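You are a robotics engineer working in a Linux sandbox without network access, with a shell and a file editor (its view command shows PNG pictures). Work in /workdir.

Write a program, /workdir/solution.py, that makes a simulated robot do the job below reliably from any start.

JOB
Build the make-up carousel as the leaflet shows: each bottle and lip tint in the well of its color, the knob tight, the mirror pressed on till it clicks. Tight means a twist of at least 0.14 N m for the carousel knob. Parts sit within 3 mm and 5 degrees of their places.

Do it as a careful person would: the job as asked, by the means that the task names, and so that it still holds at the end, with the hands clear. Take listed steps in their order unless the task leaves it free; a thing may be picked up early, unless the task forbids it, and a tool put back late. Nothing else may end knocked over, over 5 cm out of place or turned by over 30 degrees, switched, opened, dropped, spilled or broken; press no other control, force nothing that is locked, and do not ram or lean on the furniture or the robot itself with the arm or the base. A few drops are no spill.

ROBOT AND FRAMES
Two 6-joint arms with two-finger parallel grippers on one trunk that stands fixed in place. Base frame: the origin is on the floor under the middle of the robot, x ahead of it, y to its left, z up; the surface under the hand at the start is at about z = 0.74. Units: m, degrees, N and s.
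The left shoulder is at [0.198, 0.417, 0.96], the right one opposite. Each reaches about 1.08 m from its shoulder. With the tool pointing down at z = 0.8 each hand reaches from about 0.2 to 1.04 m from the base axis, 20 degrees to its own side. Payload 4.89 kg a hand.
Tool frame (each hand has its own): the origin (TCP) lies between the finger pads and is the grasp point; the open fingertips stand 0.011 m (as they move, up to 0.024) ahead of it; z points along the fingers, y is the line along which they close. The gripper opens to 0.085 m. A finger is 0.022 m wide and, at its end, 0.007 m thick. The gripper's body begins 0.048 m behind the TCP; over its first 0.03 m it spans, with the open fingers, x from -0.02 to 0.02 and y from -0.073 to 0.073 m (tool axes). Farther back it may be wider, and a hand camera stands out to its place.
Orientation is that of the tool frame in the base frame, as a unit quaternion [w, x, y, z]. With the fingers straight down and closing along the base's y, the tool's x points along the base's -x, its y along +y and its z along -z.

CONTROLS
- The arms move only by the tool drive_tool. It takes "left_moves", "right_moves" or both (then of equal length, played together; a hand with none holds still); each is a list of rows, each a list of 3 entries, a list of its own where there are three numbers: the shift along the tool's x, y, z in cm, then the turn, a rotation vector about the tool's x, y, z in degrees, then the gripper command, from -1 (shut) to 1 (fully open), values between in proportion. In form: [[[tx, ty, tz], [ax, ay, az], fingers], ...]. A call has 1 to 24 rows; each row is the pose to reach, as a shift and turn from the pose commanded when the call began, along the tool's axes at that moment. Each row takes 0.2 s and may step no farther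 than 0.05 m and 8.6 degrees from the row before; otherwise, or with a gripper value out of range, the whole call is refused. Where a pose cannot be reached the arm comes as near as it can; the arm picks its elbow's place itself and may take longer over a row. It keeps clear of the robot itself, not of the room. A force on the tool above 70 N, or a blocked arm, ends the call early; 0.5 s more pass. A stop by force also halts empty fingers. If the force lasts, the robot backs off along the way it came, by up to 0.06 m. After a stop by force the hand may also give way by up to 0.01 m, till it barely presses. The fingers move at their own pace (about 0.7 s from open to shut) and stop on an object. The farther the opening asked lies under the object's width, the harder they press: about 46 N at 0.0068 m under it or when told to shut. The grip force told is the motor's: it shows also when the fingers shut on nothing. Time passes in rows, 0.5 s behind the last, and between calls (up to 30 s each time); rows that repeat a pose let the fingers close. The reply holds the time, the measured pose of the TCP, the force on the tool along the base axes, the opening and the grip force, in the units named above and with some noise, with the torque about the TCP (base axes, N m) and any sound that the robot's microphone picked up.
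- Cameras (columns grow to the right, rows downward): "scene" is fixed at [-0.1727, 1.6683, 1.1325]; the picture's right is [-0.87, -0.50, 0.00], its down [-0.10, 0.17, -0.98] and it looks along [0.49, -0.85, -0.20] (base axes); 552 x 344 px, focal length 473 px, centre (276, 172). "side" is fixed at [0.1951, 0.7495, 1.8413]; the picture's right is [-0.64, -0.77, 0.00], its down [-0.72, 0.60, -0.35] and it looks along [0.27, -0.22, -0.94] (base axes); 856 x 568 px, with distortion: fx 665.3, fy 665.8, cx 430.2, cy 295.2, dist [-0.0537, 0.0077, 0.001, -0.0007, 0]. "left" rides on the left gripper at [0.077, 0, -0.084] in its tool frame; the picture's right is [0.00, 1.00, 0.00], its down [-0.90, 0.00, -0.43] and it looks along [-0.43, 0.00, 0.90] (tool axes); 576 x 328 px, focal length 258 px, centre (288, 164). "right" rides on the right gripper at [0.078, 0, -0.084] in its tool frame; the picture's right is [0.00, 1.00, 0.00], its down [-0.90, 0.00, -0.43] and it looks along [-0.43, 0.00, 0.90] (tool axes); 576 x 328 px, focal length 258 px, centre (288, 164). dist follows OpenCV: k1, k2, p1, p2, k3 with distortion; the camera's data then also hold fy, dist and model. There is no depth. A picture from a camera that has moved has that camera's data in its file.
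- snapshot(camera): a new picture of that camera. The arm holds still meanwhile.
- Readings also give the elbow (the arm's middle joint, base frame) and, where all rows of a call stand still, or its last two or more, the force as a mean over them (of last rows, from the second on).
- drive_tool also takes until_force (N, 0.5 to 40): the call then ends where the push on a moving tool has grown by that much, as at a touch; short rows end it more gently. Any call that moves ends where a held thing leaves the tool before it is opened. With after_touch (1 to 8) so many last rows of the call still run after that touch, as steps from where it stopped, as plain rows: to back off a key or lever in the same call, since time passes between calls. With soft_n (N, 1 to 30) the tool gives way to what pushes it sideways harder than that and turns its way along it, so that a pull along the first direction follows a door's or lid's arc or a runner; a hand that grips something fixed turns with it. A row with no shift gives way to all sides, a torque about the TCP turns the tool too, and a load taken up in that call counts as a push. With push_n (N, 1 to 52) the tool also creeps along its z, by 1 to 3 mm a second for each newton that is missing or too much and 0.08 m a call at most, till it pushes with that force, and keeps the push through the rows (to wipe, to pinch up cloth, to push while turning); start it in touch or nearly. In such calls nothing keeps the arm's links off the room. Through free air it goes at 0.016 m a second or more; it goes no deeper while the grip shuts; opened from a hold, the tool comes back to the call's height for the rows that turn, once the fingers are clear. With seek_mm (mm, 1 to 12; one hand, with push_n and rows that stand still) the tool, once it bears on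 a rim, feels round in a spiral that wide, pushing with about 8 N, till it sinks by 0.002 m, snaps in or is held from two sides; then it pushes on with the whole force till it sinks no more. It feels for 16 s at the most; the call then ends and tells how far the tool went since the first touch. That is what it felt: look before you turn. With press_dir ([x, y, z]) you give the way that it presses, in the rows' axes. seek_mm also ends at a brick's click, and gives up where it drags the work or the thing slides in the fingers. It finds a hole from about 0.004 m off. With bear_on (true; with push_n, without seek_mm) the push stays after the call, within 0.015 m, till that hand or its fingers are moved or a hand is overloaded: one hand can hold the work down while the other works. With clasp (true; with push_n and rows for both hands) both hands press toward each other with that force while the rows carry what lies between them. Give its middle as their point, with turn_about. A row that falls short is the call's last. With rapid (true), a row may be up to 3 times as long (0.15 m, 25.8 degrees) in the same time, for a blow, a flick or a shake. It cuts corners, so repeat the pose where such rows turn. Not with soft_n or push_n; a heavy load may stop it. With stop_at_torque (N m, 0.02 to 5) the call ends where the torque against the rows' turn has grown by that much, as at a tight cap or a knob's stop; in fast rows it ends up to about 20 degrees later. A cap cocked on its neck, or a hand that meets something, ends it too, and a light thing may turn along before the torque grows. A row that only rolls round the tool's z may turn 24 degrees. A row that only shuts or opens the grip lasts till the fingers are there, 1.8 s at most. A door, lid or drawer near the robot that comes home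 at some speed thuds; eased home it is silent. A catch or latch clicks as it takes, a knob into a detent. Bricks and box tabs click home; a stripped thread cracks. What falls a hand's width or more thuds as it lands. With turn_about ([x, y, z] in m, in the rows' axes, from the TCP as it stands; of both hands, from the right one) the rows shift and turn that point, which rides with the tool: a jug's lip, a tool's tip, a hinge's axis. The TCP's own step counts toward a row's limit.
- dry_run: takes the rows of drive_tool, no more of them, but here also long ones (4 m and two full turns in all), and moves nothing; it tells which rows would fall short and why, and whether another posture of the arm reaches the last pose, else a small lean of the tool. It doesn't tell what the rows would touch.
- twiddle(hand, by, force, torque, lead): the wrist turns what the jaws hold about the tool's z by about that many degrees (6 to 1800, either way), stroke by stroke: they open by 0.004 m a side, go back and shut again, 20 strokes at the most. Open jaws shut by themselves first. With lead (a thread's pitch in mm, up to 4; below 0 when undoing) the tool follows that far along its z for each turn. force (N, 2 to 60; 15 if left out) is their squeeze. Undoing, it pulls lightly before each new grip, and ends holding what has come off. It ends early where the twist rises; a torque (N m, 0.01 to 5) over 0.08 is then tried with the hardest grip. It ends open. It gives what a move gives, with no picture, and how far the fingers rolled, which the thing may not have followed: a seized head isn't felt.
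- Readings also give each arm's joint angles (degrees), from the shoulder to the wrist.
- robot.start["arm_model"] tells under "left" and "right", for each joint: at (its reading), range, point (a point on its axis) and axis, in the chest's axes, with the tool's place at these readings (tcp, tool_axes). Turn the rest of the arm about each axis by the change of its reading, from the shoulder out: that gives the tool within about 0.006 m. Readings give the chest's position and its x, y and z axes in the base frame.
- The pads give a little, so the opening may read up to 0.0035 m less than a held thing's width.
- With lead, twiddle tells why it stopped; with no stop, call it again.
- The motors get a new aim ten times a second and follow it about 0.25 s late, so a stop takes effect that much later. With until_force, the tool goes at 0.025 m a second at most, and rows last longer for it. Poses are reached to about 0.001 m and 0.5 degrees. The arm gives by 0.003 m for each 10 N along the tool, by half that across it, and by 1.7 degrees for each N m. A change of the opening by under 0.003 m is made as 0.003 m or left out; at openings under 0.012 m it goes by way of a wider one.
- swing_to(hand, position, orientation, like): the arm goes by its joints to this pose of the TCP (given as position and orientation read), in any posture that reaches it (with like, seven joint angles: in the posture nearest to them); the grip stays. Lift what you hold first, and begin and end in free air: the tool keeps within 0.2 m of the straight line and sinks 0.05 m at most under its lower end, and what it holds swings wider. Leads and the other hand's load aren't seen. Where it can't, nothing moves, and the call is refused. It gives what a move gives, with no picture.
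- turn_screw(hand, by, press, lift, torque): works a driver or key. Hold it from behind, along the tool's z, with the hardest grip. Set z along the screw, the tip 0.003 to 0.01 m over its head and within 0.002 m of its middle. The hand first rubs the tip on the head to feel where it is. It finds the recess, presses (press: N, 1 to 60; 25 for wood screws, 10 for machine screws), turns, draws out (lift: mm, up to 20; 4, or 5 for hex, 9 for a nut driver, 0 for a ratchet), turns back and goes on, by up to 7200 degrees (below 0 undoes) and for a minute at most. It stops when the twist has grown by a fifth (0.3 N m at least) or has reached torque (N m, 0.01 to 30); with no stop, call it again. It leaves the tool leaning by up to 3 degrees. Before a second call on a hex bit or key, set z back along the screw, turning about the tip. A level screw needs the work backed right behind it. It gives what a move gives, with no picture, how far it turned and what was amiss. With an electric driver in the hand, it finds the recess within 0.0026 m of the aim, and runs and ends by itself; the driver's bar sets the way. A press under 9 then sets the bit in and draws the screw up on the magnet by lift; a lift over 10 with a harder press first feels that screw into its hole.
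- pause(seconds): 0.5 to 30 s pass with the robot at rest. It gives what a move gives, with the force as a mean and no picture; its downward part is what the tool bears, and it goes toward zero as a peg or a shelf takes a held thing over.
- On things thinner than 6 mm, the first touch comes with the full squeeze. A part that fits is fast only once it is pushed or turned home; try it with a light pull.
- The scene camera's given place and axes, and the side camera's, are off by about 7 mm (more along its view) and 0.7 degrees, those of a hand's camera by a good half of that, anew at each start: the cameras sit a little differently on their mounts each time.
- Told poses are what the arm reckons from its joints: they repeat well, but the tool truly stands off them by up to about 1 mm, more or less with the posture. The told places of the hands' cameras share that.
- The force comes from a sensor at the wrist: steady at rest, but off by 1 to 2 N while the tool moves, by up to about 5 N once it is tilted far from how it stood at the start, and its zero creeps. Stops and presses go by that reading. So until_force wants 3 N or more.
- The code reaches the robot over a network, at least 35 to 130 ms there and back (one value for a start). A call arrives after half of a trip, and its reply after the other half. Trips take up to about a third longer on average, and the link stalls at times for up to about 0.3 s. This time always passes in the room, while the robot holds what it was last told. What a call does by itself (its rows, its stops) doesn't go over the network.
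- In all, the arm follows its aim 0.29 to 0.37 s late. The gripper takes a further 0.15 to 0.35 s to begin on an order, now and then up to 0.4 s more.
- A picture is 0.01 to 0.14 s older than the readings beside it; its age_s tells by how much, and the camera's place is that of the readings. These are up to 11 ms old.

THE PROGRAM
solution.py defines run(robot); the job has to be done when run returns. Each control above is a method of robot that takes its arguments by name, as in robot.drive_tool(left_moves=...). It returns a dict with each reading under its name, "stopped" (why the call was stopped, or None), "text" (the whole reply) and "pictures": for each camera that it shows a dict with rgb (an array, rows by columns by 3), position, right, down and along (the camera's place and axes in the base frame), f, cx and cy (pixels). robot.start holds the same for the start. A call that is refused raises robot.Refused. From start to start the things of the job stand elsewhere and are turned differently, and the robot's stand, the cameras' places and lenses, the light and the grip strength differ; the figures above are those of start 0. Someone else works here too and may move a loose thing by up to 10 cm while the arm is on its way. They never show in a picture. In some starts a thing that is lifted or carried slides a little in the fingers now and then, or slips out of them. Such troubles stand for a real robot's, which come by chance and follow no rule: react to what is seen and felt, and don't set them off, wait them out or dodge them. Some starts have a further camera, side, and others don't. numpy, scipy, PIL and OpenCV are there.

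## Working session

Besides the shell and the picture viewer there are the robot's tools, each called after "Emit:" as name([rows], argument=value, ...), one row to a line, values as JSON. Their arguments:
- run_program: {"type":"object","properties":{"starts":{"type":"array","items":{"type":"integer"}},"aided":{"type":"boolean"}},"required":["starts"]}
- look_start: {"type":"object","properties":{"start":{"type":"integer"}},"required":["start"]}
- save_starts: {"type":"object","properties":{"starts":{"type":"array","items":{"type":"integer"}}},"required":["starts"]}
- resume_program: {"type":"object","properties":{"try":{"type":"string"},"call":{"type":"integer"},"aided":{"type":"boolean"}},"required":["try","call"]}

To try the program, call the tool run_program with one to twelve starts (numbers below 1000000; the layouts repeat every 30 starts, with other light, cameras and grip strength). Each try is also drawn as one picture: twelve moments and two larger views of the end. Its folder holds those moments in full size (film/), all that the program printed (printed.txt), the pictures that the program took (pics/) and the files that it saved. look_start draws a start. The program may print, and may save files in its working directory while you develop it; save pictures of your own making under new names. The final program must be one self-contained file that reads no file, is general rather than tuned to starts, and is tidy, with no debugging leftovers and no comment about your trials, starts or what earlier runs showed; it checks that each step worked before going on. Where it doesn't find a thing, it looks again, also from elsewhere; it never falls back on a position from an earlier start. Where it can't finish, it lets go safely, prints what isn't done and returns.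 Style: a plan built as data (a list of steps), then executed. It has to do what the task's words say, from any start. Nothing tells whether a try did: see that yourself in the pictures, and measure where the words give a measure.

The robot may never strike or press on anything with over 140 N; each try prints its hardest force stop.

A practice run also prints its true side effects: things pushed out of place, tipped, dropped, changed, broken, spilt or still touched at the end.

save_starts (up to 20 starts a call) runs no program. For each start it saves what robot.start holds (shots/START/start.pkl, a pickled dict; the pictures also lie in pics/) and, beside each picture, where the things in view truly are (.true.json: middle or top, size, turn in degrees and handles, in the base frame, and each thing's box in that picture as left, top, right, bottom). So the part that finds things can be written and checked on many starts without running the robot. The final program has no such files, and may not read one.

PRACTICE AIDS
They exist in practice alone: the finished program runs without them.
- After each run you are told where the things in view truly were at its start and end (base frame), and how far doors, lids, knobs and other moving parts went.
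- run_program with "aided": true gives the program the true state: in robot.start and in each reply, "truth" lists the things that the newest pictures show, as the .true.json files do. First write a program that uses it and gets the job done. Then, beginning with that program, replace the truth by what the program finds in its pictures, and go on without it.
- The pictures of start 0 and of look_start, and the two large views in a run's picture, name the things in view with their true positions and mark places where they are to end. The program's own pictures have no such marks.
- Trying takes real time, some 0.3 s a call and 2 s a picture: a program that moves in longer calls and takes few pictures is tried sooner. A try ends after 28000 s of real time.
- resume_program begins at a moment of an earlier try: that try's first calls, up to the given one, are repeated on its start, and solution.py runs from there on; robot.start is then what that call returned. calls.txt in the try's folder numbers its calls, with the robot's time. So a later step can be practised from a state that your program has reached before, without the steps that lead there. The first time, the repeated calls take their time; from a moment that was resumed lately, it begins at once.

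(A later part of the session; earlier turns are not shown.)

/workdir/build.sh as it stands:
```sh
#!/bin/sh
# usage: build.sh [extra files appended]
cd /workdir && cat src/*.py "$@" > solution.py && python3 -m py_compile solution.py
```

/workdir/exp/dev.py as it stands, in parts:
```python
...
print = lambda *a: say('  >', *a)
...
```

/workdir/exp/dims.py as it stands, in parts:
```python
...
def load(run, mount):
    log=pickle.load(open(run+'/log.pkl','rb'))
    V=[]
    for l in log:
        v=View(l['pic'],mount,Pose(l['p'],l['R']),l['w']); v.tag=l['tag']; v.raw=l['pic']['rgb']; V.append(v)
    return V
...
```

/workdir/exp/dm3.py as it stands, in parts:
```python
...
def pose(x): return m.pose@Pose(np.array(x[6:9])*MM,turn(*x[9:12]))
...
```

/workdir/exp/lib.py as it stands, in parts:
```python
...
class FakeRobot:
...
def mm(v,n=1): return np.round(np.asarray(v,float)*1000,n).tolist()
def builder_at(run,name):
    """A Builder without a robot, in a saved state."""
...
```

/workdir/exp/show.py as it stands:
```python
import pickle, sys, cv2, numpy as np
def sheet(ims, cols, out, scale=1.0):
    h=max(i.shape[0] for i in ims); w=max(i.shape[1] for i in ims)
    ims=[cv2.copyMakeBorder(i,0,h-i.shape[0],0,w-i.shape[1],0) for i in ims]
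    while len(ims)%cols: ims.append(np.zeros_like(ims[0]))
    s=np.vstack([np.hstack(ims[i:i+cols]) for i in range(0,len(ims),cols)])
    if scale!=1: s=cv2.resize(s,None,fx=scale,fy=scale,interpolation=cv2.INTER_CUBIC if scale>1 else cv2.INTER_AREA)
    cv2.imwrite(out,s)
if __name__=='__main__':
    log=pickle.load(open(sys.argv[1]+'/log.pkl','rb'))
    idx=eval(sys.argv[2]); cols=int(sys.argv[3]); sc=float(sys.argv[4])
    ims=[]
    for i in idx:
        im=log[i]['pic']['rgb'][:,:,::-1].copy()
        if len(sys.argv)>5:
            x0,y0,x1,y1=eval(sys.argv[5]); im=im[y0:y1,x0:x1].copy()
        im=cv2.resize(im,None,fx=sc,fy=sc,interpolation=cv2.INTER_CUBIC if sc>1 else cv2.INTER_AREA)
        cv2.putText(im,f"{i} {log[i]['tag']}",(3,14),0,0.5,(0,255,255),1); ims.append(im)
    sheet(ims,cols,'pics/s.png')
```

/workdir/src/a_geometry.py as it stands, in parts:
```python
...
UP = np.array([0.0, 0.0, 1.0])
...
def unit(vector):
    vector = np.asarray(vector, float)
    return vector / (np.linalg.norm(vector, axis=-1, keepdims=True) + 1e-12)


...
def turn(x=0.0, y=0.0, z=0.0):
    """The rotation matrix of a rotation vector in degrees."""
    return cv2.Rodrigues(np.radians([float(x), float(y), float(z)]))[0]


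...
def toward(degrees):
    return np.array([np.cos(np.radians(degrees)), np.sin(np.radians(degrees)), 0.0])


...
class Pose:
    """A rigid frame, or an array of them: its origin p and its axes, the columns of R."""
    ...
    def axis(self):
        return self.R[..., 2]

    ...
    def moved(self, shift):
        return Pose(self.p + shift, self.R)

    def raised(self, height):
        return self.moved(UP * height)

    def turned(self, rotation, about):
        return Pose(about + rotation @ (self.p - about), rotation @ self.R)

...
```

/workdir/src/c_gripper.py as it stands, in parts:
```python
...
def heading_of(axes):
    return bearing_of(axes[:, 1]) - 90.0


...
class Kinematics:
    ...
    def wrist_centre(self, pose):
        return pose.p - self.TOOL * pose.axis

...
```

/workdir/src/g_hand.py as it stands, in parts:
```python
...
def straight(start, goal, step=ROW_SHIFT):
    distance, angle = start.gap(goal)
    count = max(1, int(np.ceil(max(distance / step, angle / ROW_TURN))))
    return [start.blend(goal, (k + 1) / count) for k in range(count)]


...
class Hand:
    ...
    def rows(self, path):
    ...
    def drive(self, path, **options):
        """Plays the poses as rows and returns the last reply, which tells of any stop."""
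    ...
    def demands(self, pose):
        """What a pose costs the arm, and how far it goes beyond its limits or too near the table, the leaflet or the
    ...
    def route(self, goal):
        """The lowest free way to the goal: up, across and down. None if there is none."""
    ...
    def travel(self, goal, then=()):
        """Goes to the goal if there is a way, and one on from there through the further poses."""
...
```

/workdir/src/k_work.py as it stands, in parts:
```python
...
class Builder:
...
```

Emit:
run_program(starts=[61,62,63,69,71,72,73,75,76,79], aided=true)

```text
start 61: the program ran to its end; ended at 1129 s after 816 calls; force stops 0; side effects: none; picture: runs/036_start61/film.png
truly, at the start (base frame, m): carousel foot middle [0.774, 0.16, 0.829], turned -135.0 degrees; turntable bearing middle [0.735, 0.388, 0.752], turned -163.0 degrees; large carousel tier middle [0.95, 0.315, 0.765], turned -135.0 degrees; carousel divider middle [0.509, -0.064, 0.773], turned -135.0 degrees; carousel divider middle [0.535, -0.089, 0.773], turned -135.0 degrees; carousel divider middle [0.56, -0.115, 0.773], turned -135.0 degrees; carousel divider middle [0.585, -0.14, 0.773], turned -135.0 degrees; red nail lacquer middle [0.675, 0.244, 0.779], turned 154.0 degrees; teal nail lacquer middle [0.887, 0.516, 0.779], turned 167.0 degrees; yellow nail lacquer middle [0.716, 0.283, 0.779], turned -133.0 degrees; blue nail lacquer middle [0.876, 0.439, 0.779], turned -135.0 degrees; carousel spacer middle [0.561, 0.006, 0.771], turned -160.0 degrees; small carousel tier middle [0.682, -0.003, 0.767], turned -135.0 degrees; pink lip tint middle [0.387, 0.017, 0.781], turned 138.0 degrees; orange lip tint middle [0.615, 0.273, 0.781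], turned 146.0 degrees; purple lip tint middle [0.438, 0.074, 0.781], turned -111.0 degrees
truly, at the end (base frame, m): carousel foot middle [0.773, 0.16, 0.829], turned -135.0 degrees; turntable bearing middle [0.773, 0.16, 0.772], turned 171.0 degrees; large carousel tier middle [0.774, 0.16, 0.794], turned -135.0 degrees; carousel divider middle [0.733, 0.12, 0.807], turned -136.0 degrees; carousel divider middle [0.813, 0.119, 0.807], turned -45.0 degrees; carousel divider middle [0.733, 0.201, 0.807], turned 135.0 degrees; carousel divider middle [0.814, 0.2, 0.807], turned 45.0 degrees; red nail lacquer middle [0.773, 0.096, 0.813], turned 122.0 degrees; teal nail lacquer middle [0.838, 0.16, 0.813], turned 137.0 degrees; yellow nail lacquer middle [0.774, 0.226, 0.813], turned -164.0 degrees; blue nail lacquer middle [0.708, 0.16, 0.813], turned -165.0 degrees; carousel spacer middle [0.773, 0.16, 0.834], turned -129.0 degrees; small carousel tier middle [0.773, 0.16, 0.876], turned -135.0 degrees; pink lip tint middle [0.746, 0.134, 0.895], turned -162.0 degrees; orange lip tint middle [0.801, 0.133, 0.895], turned 115.0 degrees; purple lip tint middle [0.8, 0.186, 0.895], turned -34.0 degrees
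19 CPs ['Trying again: the divider has slipped out of the fingers.']

start 62: the program ran to its end; ended at 1468 s after 1004 calls; force stops 0; side effects: none; picture: runs/036_start62/film.png
truly, at the start (base frame, m): carousel foot middle [0.774, -0.052, 0.829], turned -135.0 degrees; turntable bearing middle [0.721, 0.139, 0.752], turned 104.0 degrees; large carousel tier middle [0.95, 0.103, 0.765], turned -135.0 degrees; carousel divider middle [0.509, -0.276, 0.773], turned -135.0 degrees; carousel divider middle [0.535, -0.301, 0.773], turned -135.0 degrees; carousel divider middle [0.56, -0.327, 0.773], turned -135.0 degrees; carousel divider middle [0.585, -0.352, 0.773], turned -135.0 degrees; red nail lacquer middle [0.617, 0.066, 0.779], turned -177.0 degrees; teal nail lacquer middle [0.836, 0.267, 0.779], turned 142.0 degrees; yellow nail lacquer middle [0.518, -0.042, 0.779], turned 142.0 degrees; blue nail lacquer middle [0.948, 0.283, 0.779], turned -61.0 degrees; carousel spacer middle [0.595, -0.032, 0.771], turned -103.0 degrees; small carousel tier middle [0.66, -0.185, 0.767], turned 135.0 degrees; pink lip tint middle [0.537, 0.008, 0.773], turned 105.0 degrees; orange lip tint middle [0.697, 0.078, 0.781], turned -144.0 degrees; purple lip tint middle [0.68, 0.026, 0.781], turned 50.0 degrees
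truly, at the end (base frame, m): carousel foot middle [0.774, -0.053, 0.829], turned -135.0 degrees; turntable bearing middle [0.774, -0.053, 0.772], turned 154.0 degrees; large carousel tier middle [0.773, -0.053, 0.794], turned -135.0 degrees; carousel divider middle [0.734, -0.093, 0.807], turned 45.0 degrees; carousel divider middle [0.814, -0.093, 0.807], turned -45.0 degrees; carousel divider middle [0.813, -0.012, 0.807], turned -135.0 degrees; carousel divider middle [0.733, -0.013, 0.807], turned 135.0 degrees; red nail lacquer middle [0.773, -0.118, 0.813], turned 153.0 degrees; teal nail lacquer middle [0.838, -0.053, 0.813], turned 111.0 degrees; yellow nail lacquer middle [0.773, 0.012, 0.813], turned 141.0 degrees; blue nail lacquer middle [0.708, -0.053, 0.813], turned -92.0 degrees; carousel spacer middle [0.774, -0.053, 0.834], turned -87.0 degrees; small carousel tier middle [0.774, -0.053, 0.876], turned -135.0 degrees; pink lip tint middle [0.747, -0.08, 0.895], turned 165.0 degrees; orange lip tint middle [0.801, -0.08, 0.895], turned -130.0 degrees; purple lip tint middle [0.801, -0.027, 0.895], turned 95.0 degrees
19 CPs ['Trying again: no way to the mirror.', 'Trying again: no way to the mirror.', 'Trying again: no way to the mirror.', 'Trying again: no way to the mirror.']

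start 63: the program ran to its end; ended at 1226 s after 862 calls; force stops 0; side effects: none; picture: runs/036_start63/film.png
truly, at the start (base frame, m): carousel foot middle [0.484, 0.46, 0.829], turned -90.0 degrees; turntable bearing middle [0.304, 0.601, 0.752], turned -18.0 degrees; large carousel tier middle [0.499, 0.695, 0.765], turned -90.0 degrees; carousel divider middle [0.455, 0.115, 0.773], turned -90.0 degrees; carousel divider middle [0.491, 0.115, 0.773], turned -90.0 degrees; carousel divider middle [0.527, 0.115, 0.773], turned -90.0 degrees; carousel divider middle [0.563, 0.115, 0.773], turned -90.0 degrees; red nail lacquer middle [0.326, 0.348, 0.779], turned -33.0 degrees; teal nail lacquer middle [0.297, 0.677, 0.779], turned 103.0 degrees; yellow nail lacquer middle [0.368, 0.221, 0.779], turned -43.0 degrees; blue nail lacquer middle [0.338, 0.78, 0.779], turned -176.0 degrees; carousel spacer middle [0.422, 0.21, 0.771], turned -176.0 degrees; small carousel tier middle [0.534, 0.28, 0.767], turned -90.0 degrees; pink lip tint middle [0.349, 0.411, 0.781], turned -149.0 degrees; orange lip tint middle [0.289, 0.418, 0.781], turned -59.0 degrees; purple lip tint middle [0.373, 0.589, 0.781], turned 74.0 degrees
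truly, at the end (base frame, m): carousel foot middle [0.484, 0.46, 0.829], turned -90.0 degrees; turntable bearing middle [0.484, 0.46, 0.772], turned -39.0 degrees; large carousel tier middle [0.484, 0.46, 0.794], turned -91.0 degrees; carousel divider middle [0.483, 0.402, 0.807], turned 89.0 degrees; carousel divider middle [0.541, 0.459, 0.807], turned -1.0 degrees; carousel divider middle [0.485, 0.517, 0.807], turned -92.0 degrees; carousel divider middle [0.427, 0.46, 0.807], turned 179.0 degrees; red nail lacquer middle [0.529, 0.413, 0.813], turned -34.0 degrees; teal nail lacquer middle [0.531, 0.505, 0.813], turned 58.0 degrees; yellow nail lacquer middle [0.439, 0.507, 0.813], turned -12.0 degrees; blue nail lacquer middle [0.437, 0.415, 0.813], turned 124.0 degrees; carousel spacer middle [0.485, 0.46, 0.834], turned -147.0 degrees; small carousel tier middle [0.484, 0.46, 0.876], turned -91.0 degrees; pink lip tint middle [0.484, 0.421, 0.895], turned -74.0 degrees; orange lip tint middle [0.522, 0.459, 0.895], turned -46.0 degrees; purple lip tint middle [0.484, 0.498, 0.895], turned 118.0 degrees
19 CPs ['Trying again: the fingers have missed the spacer.', 'Trying again: the left arm fell short: out of reach.']

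start 69: the program ran to its end; ended at 1190 s after 832 calls; force stops 0; side effects: none; picture: runs/036_start69/film.png
truly, at the start (base frame, m): carousel foot middle [0.758, 0.175, 0.829], turned 114.0 degrees; turntable bearing middle [0.767, 0.358, 0.752], turned -135.0 degrees; large carousel tier middle [0.95, 0.315, 0.765], turned -135.0 degrees; carousel divider middle [0.509, -0.064, 0.773], turned -135.0 degrees; carousel divider middle [0.535, -0.089, 0.773], turned -135.0 degrees; carousel divider middle [0.56, -0.115, 0.773], turned -135.0 degrees; carousel divider middle [0.585, -0.14, 0.773], turned -135.0 degrees; red nail lacquer middle [0.584, 0.137, 0.779], turned -4.0 degrees; teal nail lacquer middle [0.784, 0.422, 0.779], turned 2.0 degrees; yellow nail lacquer middle [0.523, 0.151, 0.779], turned 129.0 degrees; blue nail lacquer middle [0.844, 0.445, 0.779], turned -99.0 degrees; carousel spacer middle [0.583, 0.308, 0.752], turned 45.0 degrees; small carousel tier middle [0.637, -0.025, 0.767], turned -24.0 degrees; pink lip tint middle [0.596, 0.19, 0.781], turned 77.0 degrees; orange lip tint middle [0.451, 0.168, 0.749], turned 38.0 degrees; purple lip tint middle [0.673, 0.328, 0.781], turned -3.0 degrees
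truly, at the end (base frame, m): carousel foot middle [0.758, 0.179, 0.829], turned 113.0 degrees; turntable bearing middle [0.758, 0.179, 0.772], turned -167.0 degrees; large carousel tier middle [0.758, 0.179, 0.794], turned -137.0 degrees; carousel divider middle [0.716, 0.14, 0.807], turned -137.0 degrees; carousel divider middle [0.797, 0.138, 0.807], turned 133.0 degrees; carousel divider middle [0.799, 0.218, 0.807], turned 44.0 degrees; carousel divider middle [0.718, 0.221, 0.807], turned 133.0 degrees; red nail lacquer middle [0.756, 0.114, 0.813], turned -20.0 degrees; teal nail lacquer middle [0.822, 0.178, 0.813], turned -32.0 degrees; yellow nail lacquer middle [0.76, 0.244, 0.813], turned 111.0 degrees; blue nail lacquer middle [0.694, 0.181, 0.813], turned -130.0 degrees; carousel spacer middle [0.758, 0.179, 0.834], turned 143.0 degrees; small carousel tier middle [0.758, 0.179, 0.876], turned -135.0 degrees; pink lip tint middle [0.731, 0.153, 0.895], turned 123.0 degrees; orange lip tint middle [0.785, 0.152, 0.895], turned -16.0 degrees; purple lip tint middle [0.786, 0.205, 0.895], turned 42.0 degrees
19 CPs []

start 71: the program ran to its end; ended at 1216 s after 870 calls; force stops 0; side effects: none; picture: runs/036_start71/film.png
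truly, at the start (base frame, m): carousel foot middle [0.754, -0.062, 0.829], turned -135.0 degrees; turntable bearing middle [0.697, 0.141, 0.752], turned -2.0 degrees; large carousel tier middle [0.962, 0.111, 0.765], turned -141.0 degrees; carousel divider middle [0.489, -0.285, 0.773], turned -135.0 degrees; carousel divider middle [0.514, -0.31, 0.773], turned -135.0 degrees; carousel divider middle [0.539, -0.336, 0.773], turned -135.0 degrees; carousel divider middle [0.565, -0.361, 0.773], turned -135.0 degrees; red nail lacquer middle [0.519, -0.022, 0.779], turned -131.0 degrees; teal nail lacquer middle [0.772, 0.23, 0.779], turned -9.0 degrees; yellow nail lacquer middle [0.567, -0.081, 0.779], turned 100.0 degrees; blue nail lacquer middle [0.881, 0.221, 0.779], turned -43.0 degrees; carousel spacer middle [0.622, -0.128, 0.771], turned -97.0 degrees; small carousel tier middle [0.661, -0.225, 0.767], turned -135.0 degrees; pink lip tint middle [0.648, 0.045, 0.781], turned -146.0 degrees; orange lip tint middle [0.58, 0.044, 0.781], turned 50.0 degrees; purple lip tint middle [0.464, -0.14, 0.781], turned -61.0 degrees
truly, at the end (base frame, m): carousel foot middle [0.754, -0.063, 0.829], turned -135.0 degrees; turntable bearing middle [0.754, -0.063, 0.772], turned 18.0 degrees; large carousel tier middle [0.755, -0.063, 0.794], turned -135.0 degrees; carousel divider middle [0.715, -0.104, 0.807], turned 45.0 degrees; carousel divider middle [0.795, -0.103, 0.807], turned -45.0 degrees; carousel divider middle [0.795, -0.023, 0.807], turned -134.0 degrees; carousel divider middle [0.715, -0.023, 0.807], turned 135.0 degrees; teal nail lacquer middle [0.82, -0.062, 0.813], turned -40.0 degrees; yellow nail lacquer middle [0.755, 0.002, 0.813],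 turned 105.0 degrees; blue nail lacquer middle [0.69, -0.064, 0.813], turned -72.0 degrees; carousel spacer middle [0.755, -0.063, 0.834], turned -91.0 degrees; small carousel tier middle [0.754, -0.063, 0.876], turned -134.0 degrees; pink lip tint middle [0.727, -0.09, 0.895], turned -102.0 degrees; orange lip tint middle [0.782, -0.09, 0.895], turned 51.0 degrees; purple lip tint middle [0.781, -0.036, 0.895], turned 28.0 degrees; brown lip tint middle [0.727, -0.037, 0.895], turned 58.0 degrees
19 CPs ['Trying again: the large tier is no longer where it was.']

start 72: the program ran to its end; ended at 928 s after 860 calls; force stops 0; side effects: mc nail red broken; picture: runs/036_start72/film.png
truly, at the start (base frame, m): carousel foot middle [0.774, -0.052, 0.829], turned -135.0 degrees; turntable bearing middle [0.804, 0.146, 0.752], turned -61.0 degrees; large carousel tier middle [0.95, 0.103, 0.765], turned -135.0 degrees; carousel divider middle [0.509, -0.276, 0.773], turned -135.0 degrees; carousel divider middle [0.535, -0.301, 0.773], turned -135.0 degrees; carousel divider middle [0.56, -0.327, 0.773], turned -135.0 degrees; carousel divider middle [0.585, -0.352, 0.773], turned -135.0 degrees; red nail lacquer middle [0.676, 0.132, 0.779], turned 28.0 degrees; teal nail lacquer middle [0.798, 0.226, 0.779], turned -130.0 degrees; yellow nail lacquer middle [0.428, -0.117, 0.779], turned 23.0 degrees; blue nail lacquer middle [0.923, 0.259, 0.779], turned 89.0 degrees; carousel spacer middle [0.629, -0.098, 0.771], turned -135.0 degrees; small carousel tier middle [0.663, -0.256, 0.767], turned -148.0 degrees; pink lip tint middle [0.513, -0.064, 0.781], turned 108.0 degrees; orange lip tint middle [0.541, -0.011, 0.781], turned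 -108.0 degrees; purple lip tint middle [0.6, -0.057, 0.781], turned 61.0 degrees
truly, at the end (base frame, m): carousel foot middle [0.774, -0.052, 0.829], turned -135.0 degrees; turntable bearing middle [0.774, -0.052, 0.772], turned -52.0 degrees; large carousel tier middle [0.773, -0.052, 0.794], turned -139.0 degrees; carousel divider middle [0.73, -0.089, 0.807], turned 42.0 degrees; carousel divider middle [0.811, -0.095, 0.807], turned -49.0 degrees; carousel divider middle [0.817, -0.014, 0.807], turned -139.0 degrees; carousel divider middle [0.736, -0.009, 0.807], turned 131.0 degrees; red nail lacquer middle [-3.577, -5.242, -60.003], turned 66.0 degrees; teal nail lacquer middle [0.798, 0.226, 0.779], turned -130.0 degrees; yellow nail lacquer middle [0.429, -0.117, 0.779], turned 23.0 degrees; blue nail lacquer middle [0.924, 0.259, 0.779], turned 89.0 degrees; carousel spacer middle [0.629, -0.098, 0.771], turned -135.0 degrees; small carousel tier middle [0.663, -0.256, 0.767], turned -148.0 degrees; pink lip tint middle [0.513, -0.064, 0.781], turned 108.0 degrees; orange lip tint middle [0.541, -0.011, 0.781], turned -108.0 degrees; purple lip tint middle [0.6, -0.057, 0.781], turned 61.0 degrees
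7 CPs ['Trying again: the red bottle is nowhere to be seen.', 'Trying again: the red bottle is nowhere to be seen.', 'Trying again: the red bottle is nowhere to be seen.', 'Stopping: the red bottle could not be put in its place. Not done: red bottle, teal bottle, yellow bottle, blue bottle, spacer, small tier, washer, knob, pink tint, orange tint, purple tint, brown tint, mirror.']

start 73: the program ran to its end; ended at 1142 s after 781 calls; force stops 0; side effects: none; picture: runs/036_start73/film.png
truly, at the start (base frame, m): carousel foot middle [0.849, 0.113, 0.829], turned 112.0 degrees; turntable bearing middle [0.786, 0.28, 0.752], turned -102.0 degrees; large carousel tier middle [1.021, 0.245, 0.765], turned -135.0 degrees; carousel divider middle [0.58, -0.134, 0.773], turned -135.0 degrees; carousel divider middle [0.605, -0.16, 0.773], turned -135.0 degrees; carousel divider middle [0.631, -0.185, 0.773], turned -135.0 degrees; carousel divider middle [0.656, -0.211, 0.773], turned -135.0 degrees; red nail lacquer middle [0.707, 0.202, 0.779], turned -72.0 degrees; teal nail lacquer middle [0.957, 0.452, 0.779], turned -74.0 degrees; yellow nail lacquer middle [0.717, 0.037, 0.779], turned -5.0 degrees; blue nail lacquer middle [0.993, 0.398, 0.779], turned -167.0 degrees; carousel spacer middle [0.52, 0.045, 0.771], turned -107.0 degrees; small carousel tier middle [0.752, -0.074, 0.767], turned -135.0 degrees; pink lip tint middle [0.49, -0.016, 0.781], turned 98.0 degrees; orange lip tint middle [0.593, 0.03, 0.781], turned 131.0 degrees; purple lip tint middle [0.759, 0.22, 0.781], turned 101.0 degrees
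truly, at the end (base frame, m): carousel foot middle [0.848, 0.113, 0.829], turned 112.0 degrees; turntable bearing middle [0.848, 0.113, 0.772], turned -52.0 degrees; large carousel tier middle [0.848, 0.114, 0.794], turned -135.0 degrees; carousel divider middle [0.808, 0.073, 0.807], turned -134.0 degrees; carousel divider middle [0.888, 0.074, 0.807], turned 135.0 degrees; carousel divider middle [0.888, 0.154, 0.807], turned 45.0 degrees; carousel divider middle [0.808, 0.153, 0.807], turned 136.0 degrees; red nail lacquer middle [0.849, 0.048, 0.813], turned -104.0 degrees; teal nail lacquer middle [0.913, 0.114, 0.813], turned -100.0 degrees; yellow nail lacquer middle [0.848, 0.178, 0.813], turned -19.0 degrees; blue nail lacquer middle [0.783, 0.113, 0.813], turned 178.0 degrees; carousel spacer middle [0.849, 0.113, 0.834], turned -67.0 degrees; small carousel tier middle [0.848, 0.113, 0.876], turned -135.0 degrees; pink lip tint middle [0.821, 0.087, 0.895], turned 158.0 degrees; orange lip tint middle [0.875, 0.086, 0.895], turned 134.0 degrees; purple lip tint middle [0.875, 0.14, 0.895], turned 146.0 degrees
19 CPs []

start 75: the program ran to its end; ended at 1281 s after 888 calls; force stops 3, the hardest at 652 N; side effects: mc lip purple on the floor; picture: runs/036_start75/film.png
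truly, at the start (base frame, m): carousel foot middle [0.844, -0.052, 0.829], turned -135.0 degrees; turntable bearing middle [0.811, 0.155, 0.752], turned 31.0 degrees; large carousel tier middle [1.021, 0.103, 0.765], turned -135.0 degrees; carousel divider middle [0.58, -0.276, 0.773], turned -135.0 degrees; carousel divider middle [0.605, -0.301, 0.773], turned -135.0 degrees; carousel divider middle [0.631, -0.327, 0.773], turned -135.0 degrees; carousel divider middle [0.656, -0.352, 0.773], turned -135.0 degrees; red nail lacquer middle [0.646, -0.045, 0.779], turned -135.0 degrees; teal nail lacquer middle [0.911, 0.175, 0.779], turned -56.0 degrees; yellow nail lacquer middle [0.569, -0.101, 0.779], turned -175.0 degrees; blue nail lacquer middle [0.96, 0.281, 0.779], turned 104.0 degrees; carousel spacer middle [0.626, -0.19, 0.771], turned 171.0 degrees; small carousel tier middle [0.767, -0.204, 0.767], turned -142.0 degrees; pink lip tint middle [0.626, -0.108, 0.781], turned 88.0 degrees; orange lip tint middle [0.743, 0.008, 0.781], turned 158.0 degrees; purple lip tint middle [0.665, -0.007, 0.781], turned -64.0 degrees
truly, at the end (base frame, m): carousel foot middle [0.924, -0.071, 0.831], turned -145.0 degrees; turntable bearing middle [0.927, -0.071, 0.775], turned 3.0 degrees; large carousel tier middle [0.926, -0.071, 0.797], turned -84.0 degrees; carousel divider middle [0.929, -0.129, 0.81], turned 96.0 degrees; carousel divider middle [0.981, -0.068, 0.813], turned 6.0 degrees; carousel divider middle [0.921, -0.014, 0.81], turned -84.0 degrees; carousel divider middle [0.726, -0.001, 0.754], turned -18.0 degrees; red nail lacquer middle [0.911, -0.204, 0.754], turned 27.0 degrees; teal nail lacquer middle [1.007, -0.003, 0.762], turned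 -75.0 degrees; yellow nail lacquer middle [0.878, 0.139, 0.762], turned 65.0 degrees; blue nail lacquer middle [0.898, -0.127, 0.813], turned 96.0 degrees; carousel spacer middle [0.924, -0.071, 0.837], turned -2.0 degrees; small carousel tier middle [0.921, -0.071, 0.879], turned 103.0 degrees; pink lip tint middle [0.912, -0.034, 0.897], turned -15.0 degrees; orange lip tint middle [1.175, -0.019, 0.749], turned 122.0 degrees; purple lip tint middle [1.404, 0.619, 0.009], turned -38.0 degrees
19 CPs ['Trying again: no way to park the right arm.', 'Trying again: no way to park the right arm.', 'Trying again: no way to park the right arm.', 'Stopping: the mirror could not be put in its place. Not done: mirror.']

start 76: the program ran to its end; ended at 1219 s after 850 calls; force stops 0; side effects: none; picture: runs/036_start76/film.png
truly, at the start (base frame, m): carousel foot middle [0.434, 0.56, 0.829], turned -90.0 degrees; turntable bearing middle [0.215, 0.611, 0.749], turned 83.0 degrees; large carousel tier middle [0.449, 0.795, 0.765], turned -90.0 degrees; carousel divider middle [0.405, 0.215, 0.773], turned -90.0 degrees; carousel divider middle [0.441, 0.215, 0.773], turned -90.0 degrees; carousel divider middle [0.477, 0.215, 0.773], turned -90.0 degrees; carousel divider middle [0.513, 0.215, 0.773], turned -90.0 degrees; red nail lacquer middle [0.386, 0.29, 0.779], turned 123.0 degrees; teal nail lacquer middle [0.29, 0.736, 0.779], turned -52.0 degrees; yellow nail lacquer middle [0.339, 0.416, 0.779], turned -170.0 degrees; blue nail lacquer middle [0.302, 0.861, 0.779], turned 28.0 degrees; carousel spacer middle [0.275, 0.434, 0.771], turned 18.0 degrees; small carousel tier middle [0.475, 0.397, 0.767], turned 21.0 degrees;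 pink lip tint middle [0.251, 0.386, 0.781], turned 1.0 degrees; orange lip tint middle [0.284, 0.63, 0.781], turned -90.0 degrees; purple lip tint middle [0.295, 0.575, 0.781], turned -38.0 degrees
truly, at the end (base frame, m): carousel foot middle [0.432, 0.561, 0.829], turned -91.0 degrees; turntable bearing middle [0.432, 0.561, 0.772], turned 112.0 degrees; large carousel tier middle [0.432, 0.561, 0.794], turned -91.0 degrees; carousel divider middle [0.431, 0.504, 0.807], turned 89.0 degrees; carousel divider middle [0.488, 0.56, 0.807], turned -1.0 degrees; carousel divider middle [0.433, 0.617, 0.807], turned -91.0 degrees; carousel divider middle [0.375, 0.562, 0.807], turned -1.0 degrees; red nail lacquer middle [0.477, 0.514, 0.813], turned 138.0 degrees; teal nail lacquer middle [0.478, 0.606, 0.813], turned -99.0 degrees; yellow nail lacquer middle [0.386, 0.608, 0.813], turned -140.0 degrees; blue nail lacquer middle [0.386, 0.516, 0.813], turned -3.0 degrees; carousel spacer middle [0.432, 0.561, 0.834], turned 158.0 degrees; small carousel tier middle [0.433, 0.561, 0.876], turned -91.0 degrees; pink lip tint middle [0.432, 0.523, 0.895], turned 105.0 degrees; orange lip tint middle [0.47, 0.56, 0.895], turned -150.0 degrees; purple lip tint middle [0.433, 0.599, 0.895], turned -9.0 degrees
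19 CPs []

start 79: the program ran to its end; ended at 1344 s after 931 calls; force stops 0; side effects: none; picture: runs/036_start79/film.png
truly, at the start (base frame, m): carousel foot middle [0.774, 0.089, 0.829], turned -135.0 degrees; turntable bearing middle [0.737, 0.33, 0.752], turned 78.0 degrees; large carousel tier middle [0.95, 0.245, 0.765], turned -135.0 degrees; carousel divider middle [0.509, -0.134, 0.773], turned -135.0 degrees; carousel divider middle [0.535, -0.16, 0.773], turned -135.0 degrees; carousel divider middle [0.56, -0.185, 0.773], turned -135.0 degrees; carousel divider middle [0.585, -0.211, 0.773], turned -135.0 degrees; red nail lacquer middle [0.546, 0.102, 0.779], turned -96.0 degrees; teal nail lacquer middle [0.818, 0.36, 0.779], turned 158.0 degrees; yellow nail lacquer middle [0.416, -0.021, 0.779], turned -57.0 degrees; blue nail lacquer middle [0.908, 0.386, 0.779], turned 70.0 degrees; carousel spacer middle [0.546, -0.058, 0.771], turned 47.0 degrees; small carousel tier middle [0.648, -0.113, 0.767], turned -20.0 degrees; pink lip tint middle [0.443, 0.011, 0.781], turned -79.0 degrees; orange lip tint middle [0.745, 0.232, 0.781], turned -124.0 degrees; purple lip tint middle [0.635, 0.123, 0.781], turned 174.0 degrees
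truly, at the end (base frame, m): carousel foot middle [0.774, 0.089, 0.829], turned -135.0 degrees; turntable bearing middle [0.774, 0.089, 0.772], turned 63.0 degrees; large carousel tier middle [0.774, 0.089, 0.794], turned -136.0 degrees; carousel divider middle [0.733, 0.049, 0.807], turned -136.0 degrees; carousel divider middle [0.814, 0.048, 0.807], turned -45.0 degrees; carousel divider middle [0.814, 0.128, 0.807], turned 45.0 degrees; carousel divider middle [0.734, 0.129, 0.807], turned 135.0 degrees; red nail lacquer middle [0.773, 0.023, 0.813], turned -112.0 degrees; teal nail lacquer middle [0.838, 0.088, 0.813], turned 143.0 degrees; yellow nail lacquer middle [0.775, 0.153, 0.813], turned -88.0 degrees; blue nail lacquer middle [0.709, 0.089, 0.813], turned 54.0 degrees; carousel spacer middle [0.773, 0.089, 0.834], turned 76.0 degrees; small carousel tier middle [0.773, 0.089, 0.876], turned -136.0 degrees; pink lip tint middle [0.746, 0.062, 0.895], turned -19.0 degrees; orange lip tint middle [0.8, 0.062, 0.895], turned -154.0 degrees; purple lip tint middle [0.8, 0.115, 0.895], turned -142.0 degrees
19 CPs ['Trying again: the carousel is no longer where it was.', 'Trying again: the carousel is no longer where it was.']
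```

```bash
cd /workdir; for r in runs/036*; do echo "$r: $(grep -h 'Trying\|Stopping' $r/log.txt | sed 's/.*again: the //; s/.*again: //; s/ of the fingers//; s/is no longer where it was/gone/; s/.*Stopping/STOP/; s/Not done.*//' | uniq -c | tr -s ' ' | tr '\n' ';' | cut -c1-400)"; done; ./lg 036_start75 260 | sed -n '/CP 18/,$p' | head -50
```

```text
runs/036_start61:  1 divider has slipped out.;
runs/036_start62:  1 large tier gone.; 8 no way to the mirror.;
runs/036_start63:  1 fingers have missed the spacer.; 1 left arm fell short: out of reach.;
runs/036_start69: 
runs/036_start71:  1 large tier gone.;
runs/036_start72:  1 divider has slipped out.; 1 red bottle has slipped out.; 9 red bottle is nowhere to be seen.; 1 STOP: the red bottle could not be put in its place. ;
runs/036_start73: 
runs/036_start75:  1 right arm fell short: out of reach.; 1 right arm fell short: stopped in row 3 (right hand): the arm was blocked (arm near the robot's body); the commanded pose is now the measured one.; 8 no way to park the right arm.; 1 STOP: the mirror could not be put in its place. ;
runs/036_start76: 
runs/036_start79:  2 carousel gone.;
CP 18 call 777 t=1124 cpu=175 pic=227 mirror
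seen mirror 0.68 [0.57,0.37,-1.13] [1.0,0.4,2.1] t99
take #789 mirror right c96 lean 60 world 37/62 tip [-3.0,2.0,34.0] gap 6
seen mirror 0.68 [-0.06,-0.16,-0.12] [0.9,0.6,0.4] t100
#798 uf7.0 z=774.3 F=[1.6,-3.1,-4.3] w=64.0 | 
seen mirror 0.71 [0.06,0.18,-0.16] [-1.0,-0.2,-0.5] t100
load p235 0.75 [-0.06,0.51,0.05] [1.3,0.7,1.4] w52.1 
> Trying again: the right arm fell short: out of reach.
#812 uf5.0 z=776.2 F=[2.0,-3.0,-5.0] w=51.1 | 
#813 uf3.0 z=774.2 F=[1.5,-3.2,-3.8] w=51.1 | r 5 (right hand): TOUCH
seen mirror 0.69 [0.26,0,-0.98] [0.9,-0.2,0.5] t99
take #835 mirror right c96 lean 60 world 37/62 tip [-3.0,2.0,34.0] gap 6
seen mirror 0.67 [0.11,0,-0.31] [0.8,0.7,0.6] t99
#844 uf7.0 z=774.8 F=[2.0,-3.1,-4.3] w=64.0 | 
seen mirror 0.71 [0.2,0.14,-0.3] [-1.2,-0.1,-0.7] t100
load p246 0.77 [-0.08,0.19,0.03] [-1.8,-0.7,-0.7] w52.1 
load p248 0.74 [-0.09,0.01,0.16] [0.5,0,0.3] w52.1 
host small tier 0.5 [0.42,0.21,0.19] [0.1,0.1,0.1]
host knob 0.66 [-0.69,0.18,1.11] [0,0,0]
#857 uf5.0 z=975.8 F=[1.5,0.7,2.2] w=52.1 | 
load p249 0.71 [-0.09,0.02,0.15] [0.5,0,0.3] w52.1 
host small tier 0.39 [0,0,0] [0,0,0]
host knob 0.64 [-0.1,0.1,0.35] [0,0,0]
#860 uf3.5 z=969.8 F=[1.2,1.2,2.4] w=52.1 | r 7 (right hand): TOUCH
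> dip 2.9
> caught -1.6
load p250 0.71 [-0.22,-0.18,0.51] [-0.8,-0.5,-0.8] w52.1 
host small tier 0.37 [0,0,0] [0,0,0]
host knob 0.55 [-0.14,-0.09,0.34] [0,0,0]
#864 uf3.5 z=966.9 F=[1.1,1.2,2.7] w=52.1 | 
> dip -0.1
#865 uf3.5 z=964.8 F=[1.0,1.4,3.9] w=52.1 | r 6 (right hand): TOUCH
> press touch 2.5
#866 uf32.0 z=964.0 F=[-0.7,2.0,9.6] w=52.1 | 
#867 uf26.3 z=963.5 F=[-0.7,2.1,17.2] w=52.1 | 
#868 uf18.7 z=963.2 F=[-1.0,0.8,22.4] w=52.1 | 
#869 uf13.5 z=963.0 F=[-0.9,0.6,25.9] w=52.1 | 
#870 uf10.0 z=962.5 F=[-2.2,0.9,31.3] w=52.1 | heard: snap
#871 uf4.59 z=962.3 F=[-3.5,0.7,6.0] w=52.1 | r 2 (right hand): TOUCH
#872 { z=963.1 F=[44.4,-21.2,-30.7] w=56.8 | heard: pop,thud,thud,thud stops so far: 1,the hardest at 652 N r 1 (right hand): the force on the tool passed its limit at 652 N (the readings are from after the stop); the commanded 
#873 { z=963.3 F=[19.5,-108.0,88.2] w=50.3 | right hand out of reach,approached as far as the arm can: row 1 (row 1: joint 3,5 at its end (1 is at the shoulder); short by 0.019 m and 0 degrees) the right forearm leant on something,up to 284
host small tier 0 [0,0,0] [0,0,0]
#877 { z=1073.8 F=[41.5,-14.9,16.0] w=61.9 | hardest press of base,trunk or arm so far: 239 N stops so far: 3,the hardest at 652 N r 3 (right hand): the arm was blocked (arm near the robot's body); the commanded pose is now the me
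> Trying again: the right arm fell short: r 3 (right hand): the arm was blocked (arm near the robot's body); the commanded pose is now the measured one.
#878 { z=1061.6 F=[26.1,-31.9,-11.7] w=57.6 | hardest press of base,trunk or arm so far: 239 N stops so far: 4,the hardest at 652 N r 1 (right hand): the force on the tool passed its limit at 185 N (the readings are from after the 
#879 { z=958.5 F=[32.0,-20.2,10.8] w=55.3 | hardest press of base,trunk or arm so far: 239 N stops so far: 5,the hardest at 652 N r 1 (right hand): the force on the tool passed its limit at 224 N (the readings are from after the 
> Trying again: no way to park the right arm.
> Trying again: no way to park the right arm.
> Trying again: no way to park the right arm.
> Trying again: no way to park the right arm.
```

View /workdir/runs/036_start75/film.png

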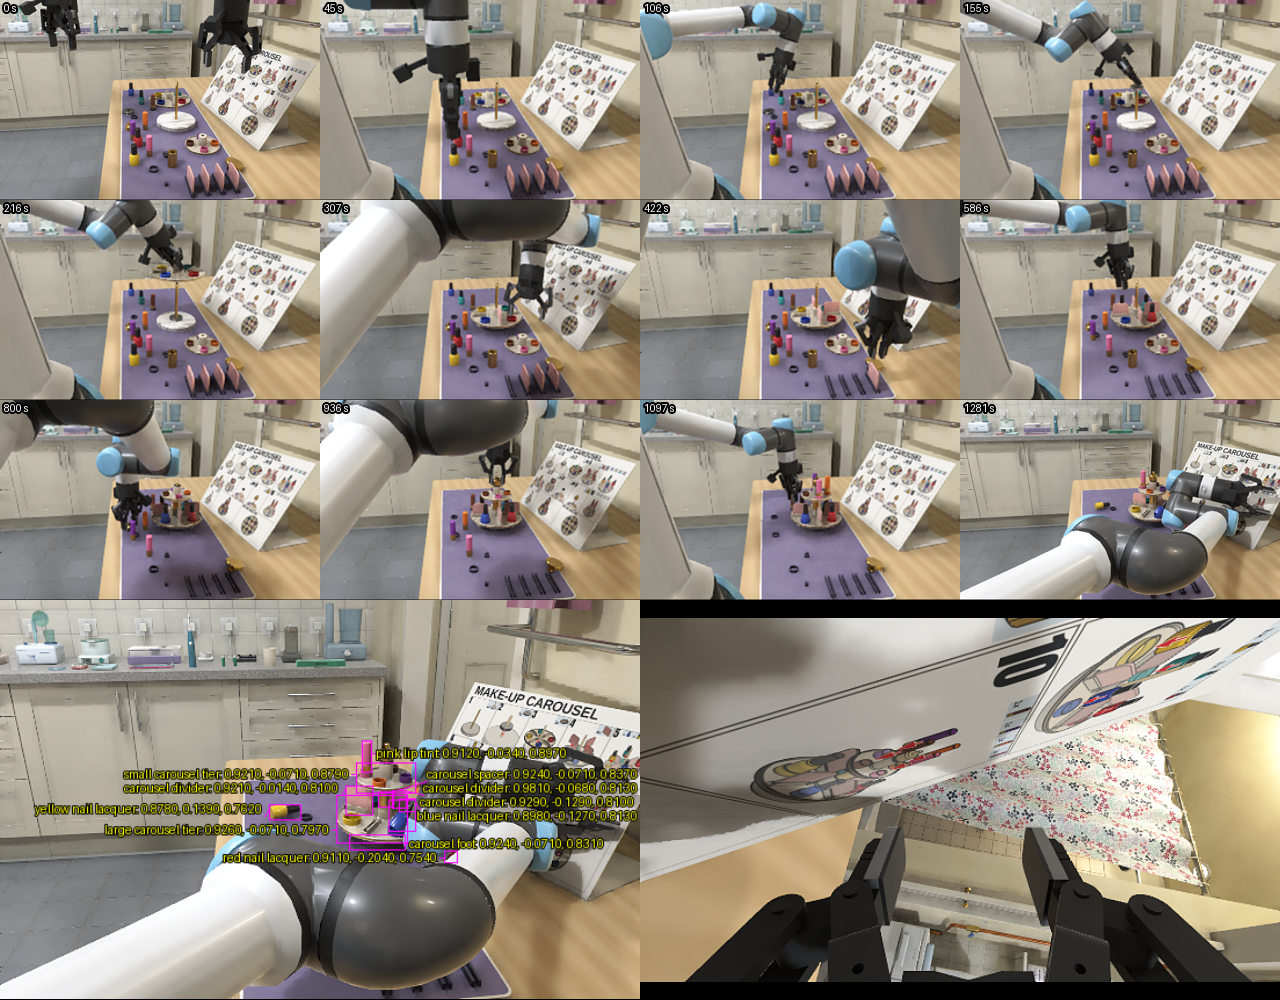

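```bash
cd /workdir; ls runs/036_start75; sed -n '868,876p' runs/036_start75/calls.txt | cut -c1-700; grep -h '#87[23]' runs/036_start75/log.txt; sed -n '/^class Kinematics/,$p' src/c_gripper.py; ls runs/036_start75/pics | tail -5
```

```text
calls.txt
cp00.pkl
cp01.pkl
cp02.pkl
cp03.pkl
cp04.pkl
cp05.pkl
cp06.pkl
cp07.pkl
cp08.pkl
cp09.pkl
cp10.pkl
cp11.pkl
cp12.pkl
cp13.pkl
cp14.pkl
cp15.pkl
cp16.pkl
cp17.pkl
cp18.pkl
film
film.png
log.txt
pics
printed.txt
solution.py
st
start.pkl
868 1263.5 s drive_tool
869 1264.6 s drive_tool
870 1265.7 s drive_tool
871 1267.2 s drive_tool
872 1270.2 s drive_tool
873 1273.4 s drive_tool
874 1273.9 s snapshot
875 1274.2 s dry_run
876 1274.5 s dry_run
    #872 drive {} z=963.1 F=[44.4, -21.2, -30.7] w=56.8 | heard: pop, thud, thud, thud stops so far: 1, the hardest at 652 N stopped in row 1 (right hand): the force on the tool passed its limit at 652 N (the readings are from after the stop); the commanded 
    #873 drive {} z=963.3 F=[19.5, -108.0, 88.2] w=50.3 | right hand out of reach, approached as far as the arm can: row 1 (row 1: joint 3, 5 at its end (1 is at the shoulder); short by 0.019 m and 0.0 degrees) the right forearm leant on something, up to 284
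class Kinematics:
    """Closed-form inverse kinematics of one arm, with its elbow up and its wrist outward."""
    UPPER_ARM, FOREARM, OFFSET, WRIST, TOOL = 0.425, 0.392, 0.134, 0.1, 0.242
    NEAREST = 0.29
    ELBOW_RANGE, YAW_RANGE, PITCH_RANGE, ROLL_RANGE = (14.0, 156.0), (25.0, 155.0), 260.0, 168.0

    def __init__(self, start, side):
        model = start["arm_model"][side]
        self.base = np.add(model["point"][0], start["chest position"])
        self.sense = model["axis"][0][2]

    def wrist_centre(self, pose):
        return pose.p - self.TOOL * pose.axis

    def solve(self, pose):
        """How near a pose lies to the arm's limits (0 at ease, 1 and more beyond them), the roll of the
        wrist there in degrees, and the places of the wrist's three joints."""
        wrist = self.wrist_centre(pose) - self.base
        radius = np.hypot(wrist[..., 0], wrist[..., 1])
        swing = np.arctan2(wrist[..., 1], wrist[..., 0]) - self.sense * np.arcsin(np.minimum(self.OFFSET / radius, 1))
        out = np.stack([np.cos(swing), np.sin(swing), 0 * swing], -1)
        left = np.cross(UP, out)
        hinge = unit(np.cross(pose.axis, left))
        reach = wrist - self.WRIST * hinge
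        x, z = dot(reach, out), reach[..., 2]
        elbow = np.arccos(np.clip((x * x + z * z - self.UPPER_ARM ** 2 - self.FOREARM ** 2)
                                  / (2 * self.UPPER_ARM * self.FOREARM), -1, 1))
        lift = np.arctan2(x, z) - np.arctan2(self.FOREARM * np.sin(elbow),
                                             self.UPPER_ARM + self.FOREARM * np.cos(elbow))
        elbow, pitch, yaw, roll = np.degrees([
            elbow, lift + elbow - np.arctan2(-hinge[..., 2], dot(hinge, out)),
            np.arccos(np.clip(self.sense * dot(pose.axis, left), -1, 1)),
            self.sense * np.arctan2(dot(pose.R[..., 1], hinge), -dot(pose.R[..., 0], hinge))])
        spare = np.min([(elbow - self.ELBOW_RANGE[0]) / 25, (self.ELBOW_RANGE[1] - elbow) / 8,
                        (yaw - self.YAW_RANGE[0]) / 20, (self.YAW_RANGE[1] - yaw) / 20, (self.PITCH_RANGE - pitch) / 5,
                        (self.ROLL_RANGE - np.abs(roll)) / 25, (radius - self.NEAREST) / 0.04], 0)
        joints = self.base + np.stack([reach - self.sense * self.OFFSET * left, reach, wrist], -2)
        return np.maximum(1 - spare, 0.0), roll, joints
914_right.png
918_right.json
918_right.png
930_right.json
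930_right.png
```

```bash
cd /workdir/exp; export OMP_NUM_THREADS=1 OPENBLAS_NUM_THREADS=1; sed -n '800,858p' ../runs/036_start75/calls.txt | tr '\n' ';' | sed 's/drive_tool/d/g; s/snapshot/s/g; s/ s / /g'; echo; cat > k1.py <<'EOF'
from lib import *
def angles(arm,pose):
    wrist = arm.wrist_centre(pose) - arm.base
    radius = np.hypot(wrist[0], wrist[1]); swing = np.arctan2(wrist[1], wrist[0]) - arm.sense * np.arcsin(min(arm.OFFSET / radius, 1))
    out = np.array([np.cos(swing), np.sin(swing), 0]); left = np.cross(UP, out); hinge = unit(np.cross(pose.axis, left)); reach = wrist - arm.WRIST * hinge
    x, z = reach@out, reach[2]
    c=(x * x + z * z - arm.UPPER_ARM ** 2 - arm.FOREARM ** 2)/ (2 * arm.UPPER_ARM * arm.FOREARM); elbow=np.arccos(np.clip(c,-1,1))
    lift = np.arctan2(x, z) - np.arctan2(arm.FOREARM * np.sin(elbow), arm.UPPER_ARM + arm.FOREARM * np.cos(elbow))
    return np.degrees([swing,lift,elbow,lift + elbow - np.arctan2(-hinge[2], hinge@out),np.arccos(np.clip(arm.sense * pose.axis@left, -1, 1)),arm.sense * np.arctan2(pose.R[:, 1]@hinge, -pose.R[:, 0]@hinge)]).round(0),round(c,3)
if __name__=='__main__':
  for n in (234,235,236,245,246,247,248,249,250,251):
    b=builder_at('036_start75','st/%03d'%n); h=b.hands[1]; print(n,pickle.load(open('/workdir/runs/036_start75/st/%03d.pkl'%n,'rb'))['call'],mm(h.pose.p,0),h.pose.axis.round(2),angles(h.arm,h.pose),np.round(h.demands(h.pose),2))
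  print(FakeRobot(15).start['arm_model']['right'])
EOF
python k1.py
```

```text
800 1158.8 d;801 1160.8 d;802 1162.3 d;803 1162.4 s;804 1162.8 dry_run;805 1168.0 d;806 1169.3 d;807 1170.5 d;808 1171.4 d;809 1171.7 dry_run;810 1176.8 d;811 1178.0 d;812 1180.3 d;813 1181.8 d;814 1183.2 d;815 1184.7 d;816 1185.7 d;817 1186.8 d;818 1186.9 dry_run;819 1189.4 d;820 1189.5 s;821 1189.6 dry_run;822 1192.5 d;823 1192.5 s;824 1192.6 dry_run;825 1195.6 d;826 1195.6 s;827 1199.3 dry_run;828 1204.2 d;829 1204.3 s;830 1204.4 dry_run;831 1207.3 d;832 1207.4 s;833 1207.5 dry_run;834 1210.4 d;835 1210.4 s;836 1211.4 dry_run;837 1215.7 d;838 1215.8 s;839 1216.9 d;840 1217.0 s;841 1218.3 d;842 1218.4 s;843 1220.1 d;844 1223.3 d;845 1223.3 s;846 1225.1 d;847 1227.3 d;848 1228.8 d;849 1228.9 s;850 1229.3 dry_run;851 1234.5 d;852 1235.8 d;853 1237.0 d;854 1237.0 s;855 1238.2 d;856 1238.2 s;857 1243.6 d;858 1243.6 s;
234 799 [742.0, -326.0, 774.0] [-0.6  -0.08 -0.79] (array([ -1.,  62.,  48.,  73.,  95., -30.]), np.float64(0.674)) [ 0.34 -0.25]
235 803 [742.0, -328.0, 797.0] [-0.62 -0.06 -0.78] (array([ -2.,  61.,  45.,  69.,  95., -31.]), np.float64(0.701)) [ 0.35 -0.31]
236 820 [720.0, -359.0, 939.0] [-0.02 -0.09 -1.  ] (array([ -5.,  28.,  86., 113.,  95., -82.]), np.float64(0.07)) [ 0.92 -1.  ]
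245 845 [741.0, -327.0, 775.0] [-0.6  -0.11 -0.79] (array([ -1.,  62.,  48.,  73.,  97., -36.]), np.float64(0.67)) [ 0.4  -0.35]
246 849 [741.0, -328.0, 797.0] [-0.61 -0.1  -0.79] (array([ -1.,  61.,  47.,  70.,  96., -37.]), np.float64(0.687)) [ 0.41 -1.  ]
247 854 [813.0, -54.0, 1001.0] [ 0.48 -0.74 -0.47] (array([ 31.,  55.,  49., 107., 152.,  63.]), np.float64(0.651)) [15.31 -0.15]
248 856 [831.0, -37.0, 1001.0] [ 0.48 -0.74 -0.47] (array([ 32.,  59.,  40., 103., 152.,  64.]), np.float64(0.76)) [15.2  -0.15]
249 858 [832.0, -37.0, 976.0] [ 0.48 -0.74 -0.47] (array([ 32.,  60.,  42., 105., 152.,  64.]), np.float64(0.744)) [14.5  -0.17]
250 862 [832.0, -38.0, 975.0] [ 0.49 -0.73 -0.48] (array([ 32.,  60.,  44., 108., 151.,  61.]), np.float64(0.724)) [13.99 -0.18]
251 874 [962.0, -351.0, 963.0] [ 0.48 -0.88 -0.04] (array([ 10.,  93.,   6., 182., 162.,  58.]), np.float64(0.994)) [36.39  0.34]
{'at': [-5.26, 7.36, 0.0, 100.82, 108.2, 89.99, -5.26], 'range': [[-170.0, 170.0], [-95.0, 112.0], [0.0, 0.0], [2.0, 164.0], [-66.0, 273.0], [-170.0, 170.0], [-175.0, 175.0]], 'point': [[0.06, -0.42, 0.0], [0.0727, -0.2826, 0.0], [0.0727, -0.2826, 0.0], [0.1149, -0.418, 0.4215], [0.4857, -0.4522, 0.2992], [0.4974, -0.3257, 0.2992], [0.597, -0.3349, 0.1992]], 'axis': [[0.0, 0.0, 1.0], [0.0917, 0.9958, 0.0], [0.0, 0.0, 0.0], [0.0917, 0.9958, 0.0], [-0.0917, -0.9958, 0.0], [-0.9958, 0.0917, -0.0004], [0.0004, 0.0002, -1.0]], 'slides': [False, False, False, False, False, False, False], 'tcp': [0.5971, -0.3349, 0.0572], 'tool_axes': [[-1.0, 0.0001, -0.0004], [0.0001, 1.0, 0.0002], [0.0004, 0.0002, -1.0]]}
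```

```bash
cd /workdir; cat > exp/x_wrist.py <<'EOF'


import pickle
def run(robot):
    b = Builder(robot); h = b.hands[1]
    S = pickle.load(open('/workdir/runs/036_start75/st/250.pkl', 'rb')); P = Pose(*S['hands'][1][6])
    S = pickle.load(open('/workdir/runs/036_start75/st/246.pkl', 'rb')); Q = Pose(*S['hands'][1][6]).raised(0.15)
    def show(tag, rep):
        txt = ' '.join(l for l in rep['text'].split('\n') if not l.startswith(('left_', 'right_', 'chest', 'time_s', 'truth')))
        print(tag, np.round(rep.get('right_joint angles', []), 0).tolist(), np.round(rep.get('right_position', []), 4).tolist(), rep.get('time_s'), txt[:260])
    h.asked = 0.052
    h.travel(Q); show('Q', robot.pause(seconds=0.5))
    path = h.route(P.raised(0.03))
    show('dry', robot.dry_run(**h.rows([path[i] for i in np.linspace(0, len(path) - 1, 16).astype(int)])))
    show('hover', h.drive(path))
    for aside in (-0.04, 0.04, -0.09, 0.09):
        show('dry %s' % aside, robot.dry_run(**h.rows([h.pose.moved(toward(heading_of(h.pose.R) + 90) * aside)])))
    for dz in (0.0, -0.005, -0.01, -0.013):
        show('down', h.drive(straight(h.pose, P.raised(dz), 0.005), until_force=5.0))
    h.asked = 0.064
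    show('open', h.drive([h.pose]))
    h.asked = 0.085
    show('open', h.drive([h.pose]))
    for k in (2, 4, 6, 8, 12, 16):
        show('dry turn %d' % k, robot.dry_run(**h.rows([h.pose.turned(turn(z=-k), h.arm.wrist_centre(h.pose))])))
EOF
./build.sh exp/x_wrist.py
```

```text
(no output)
```

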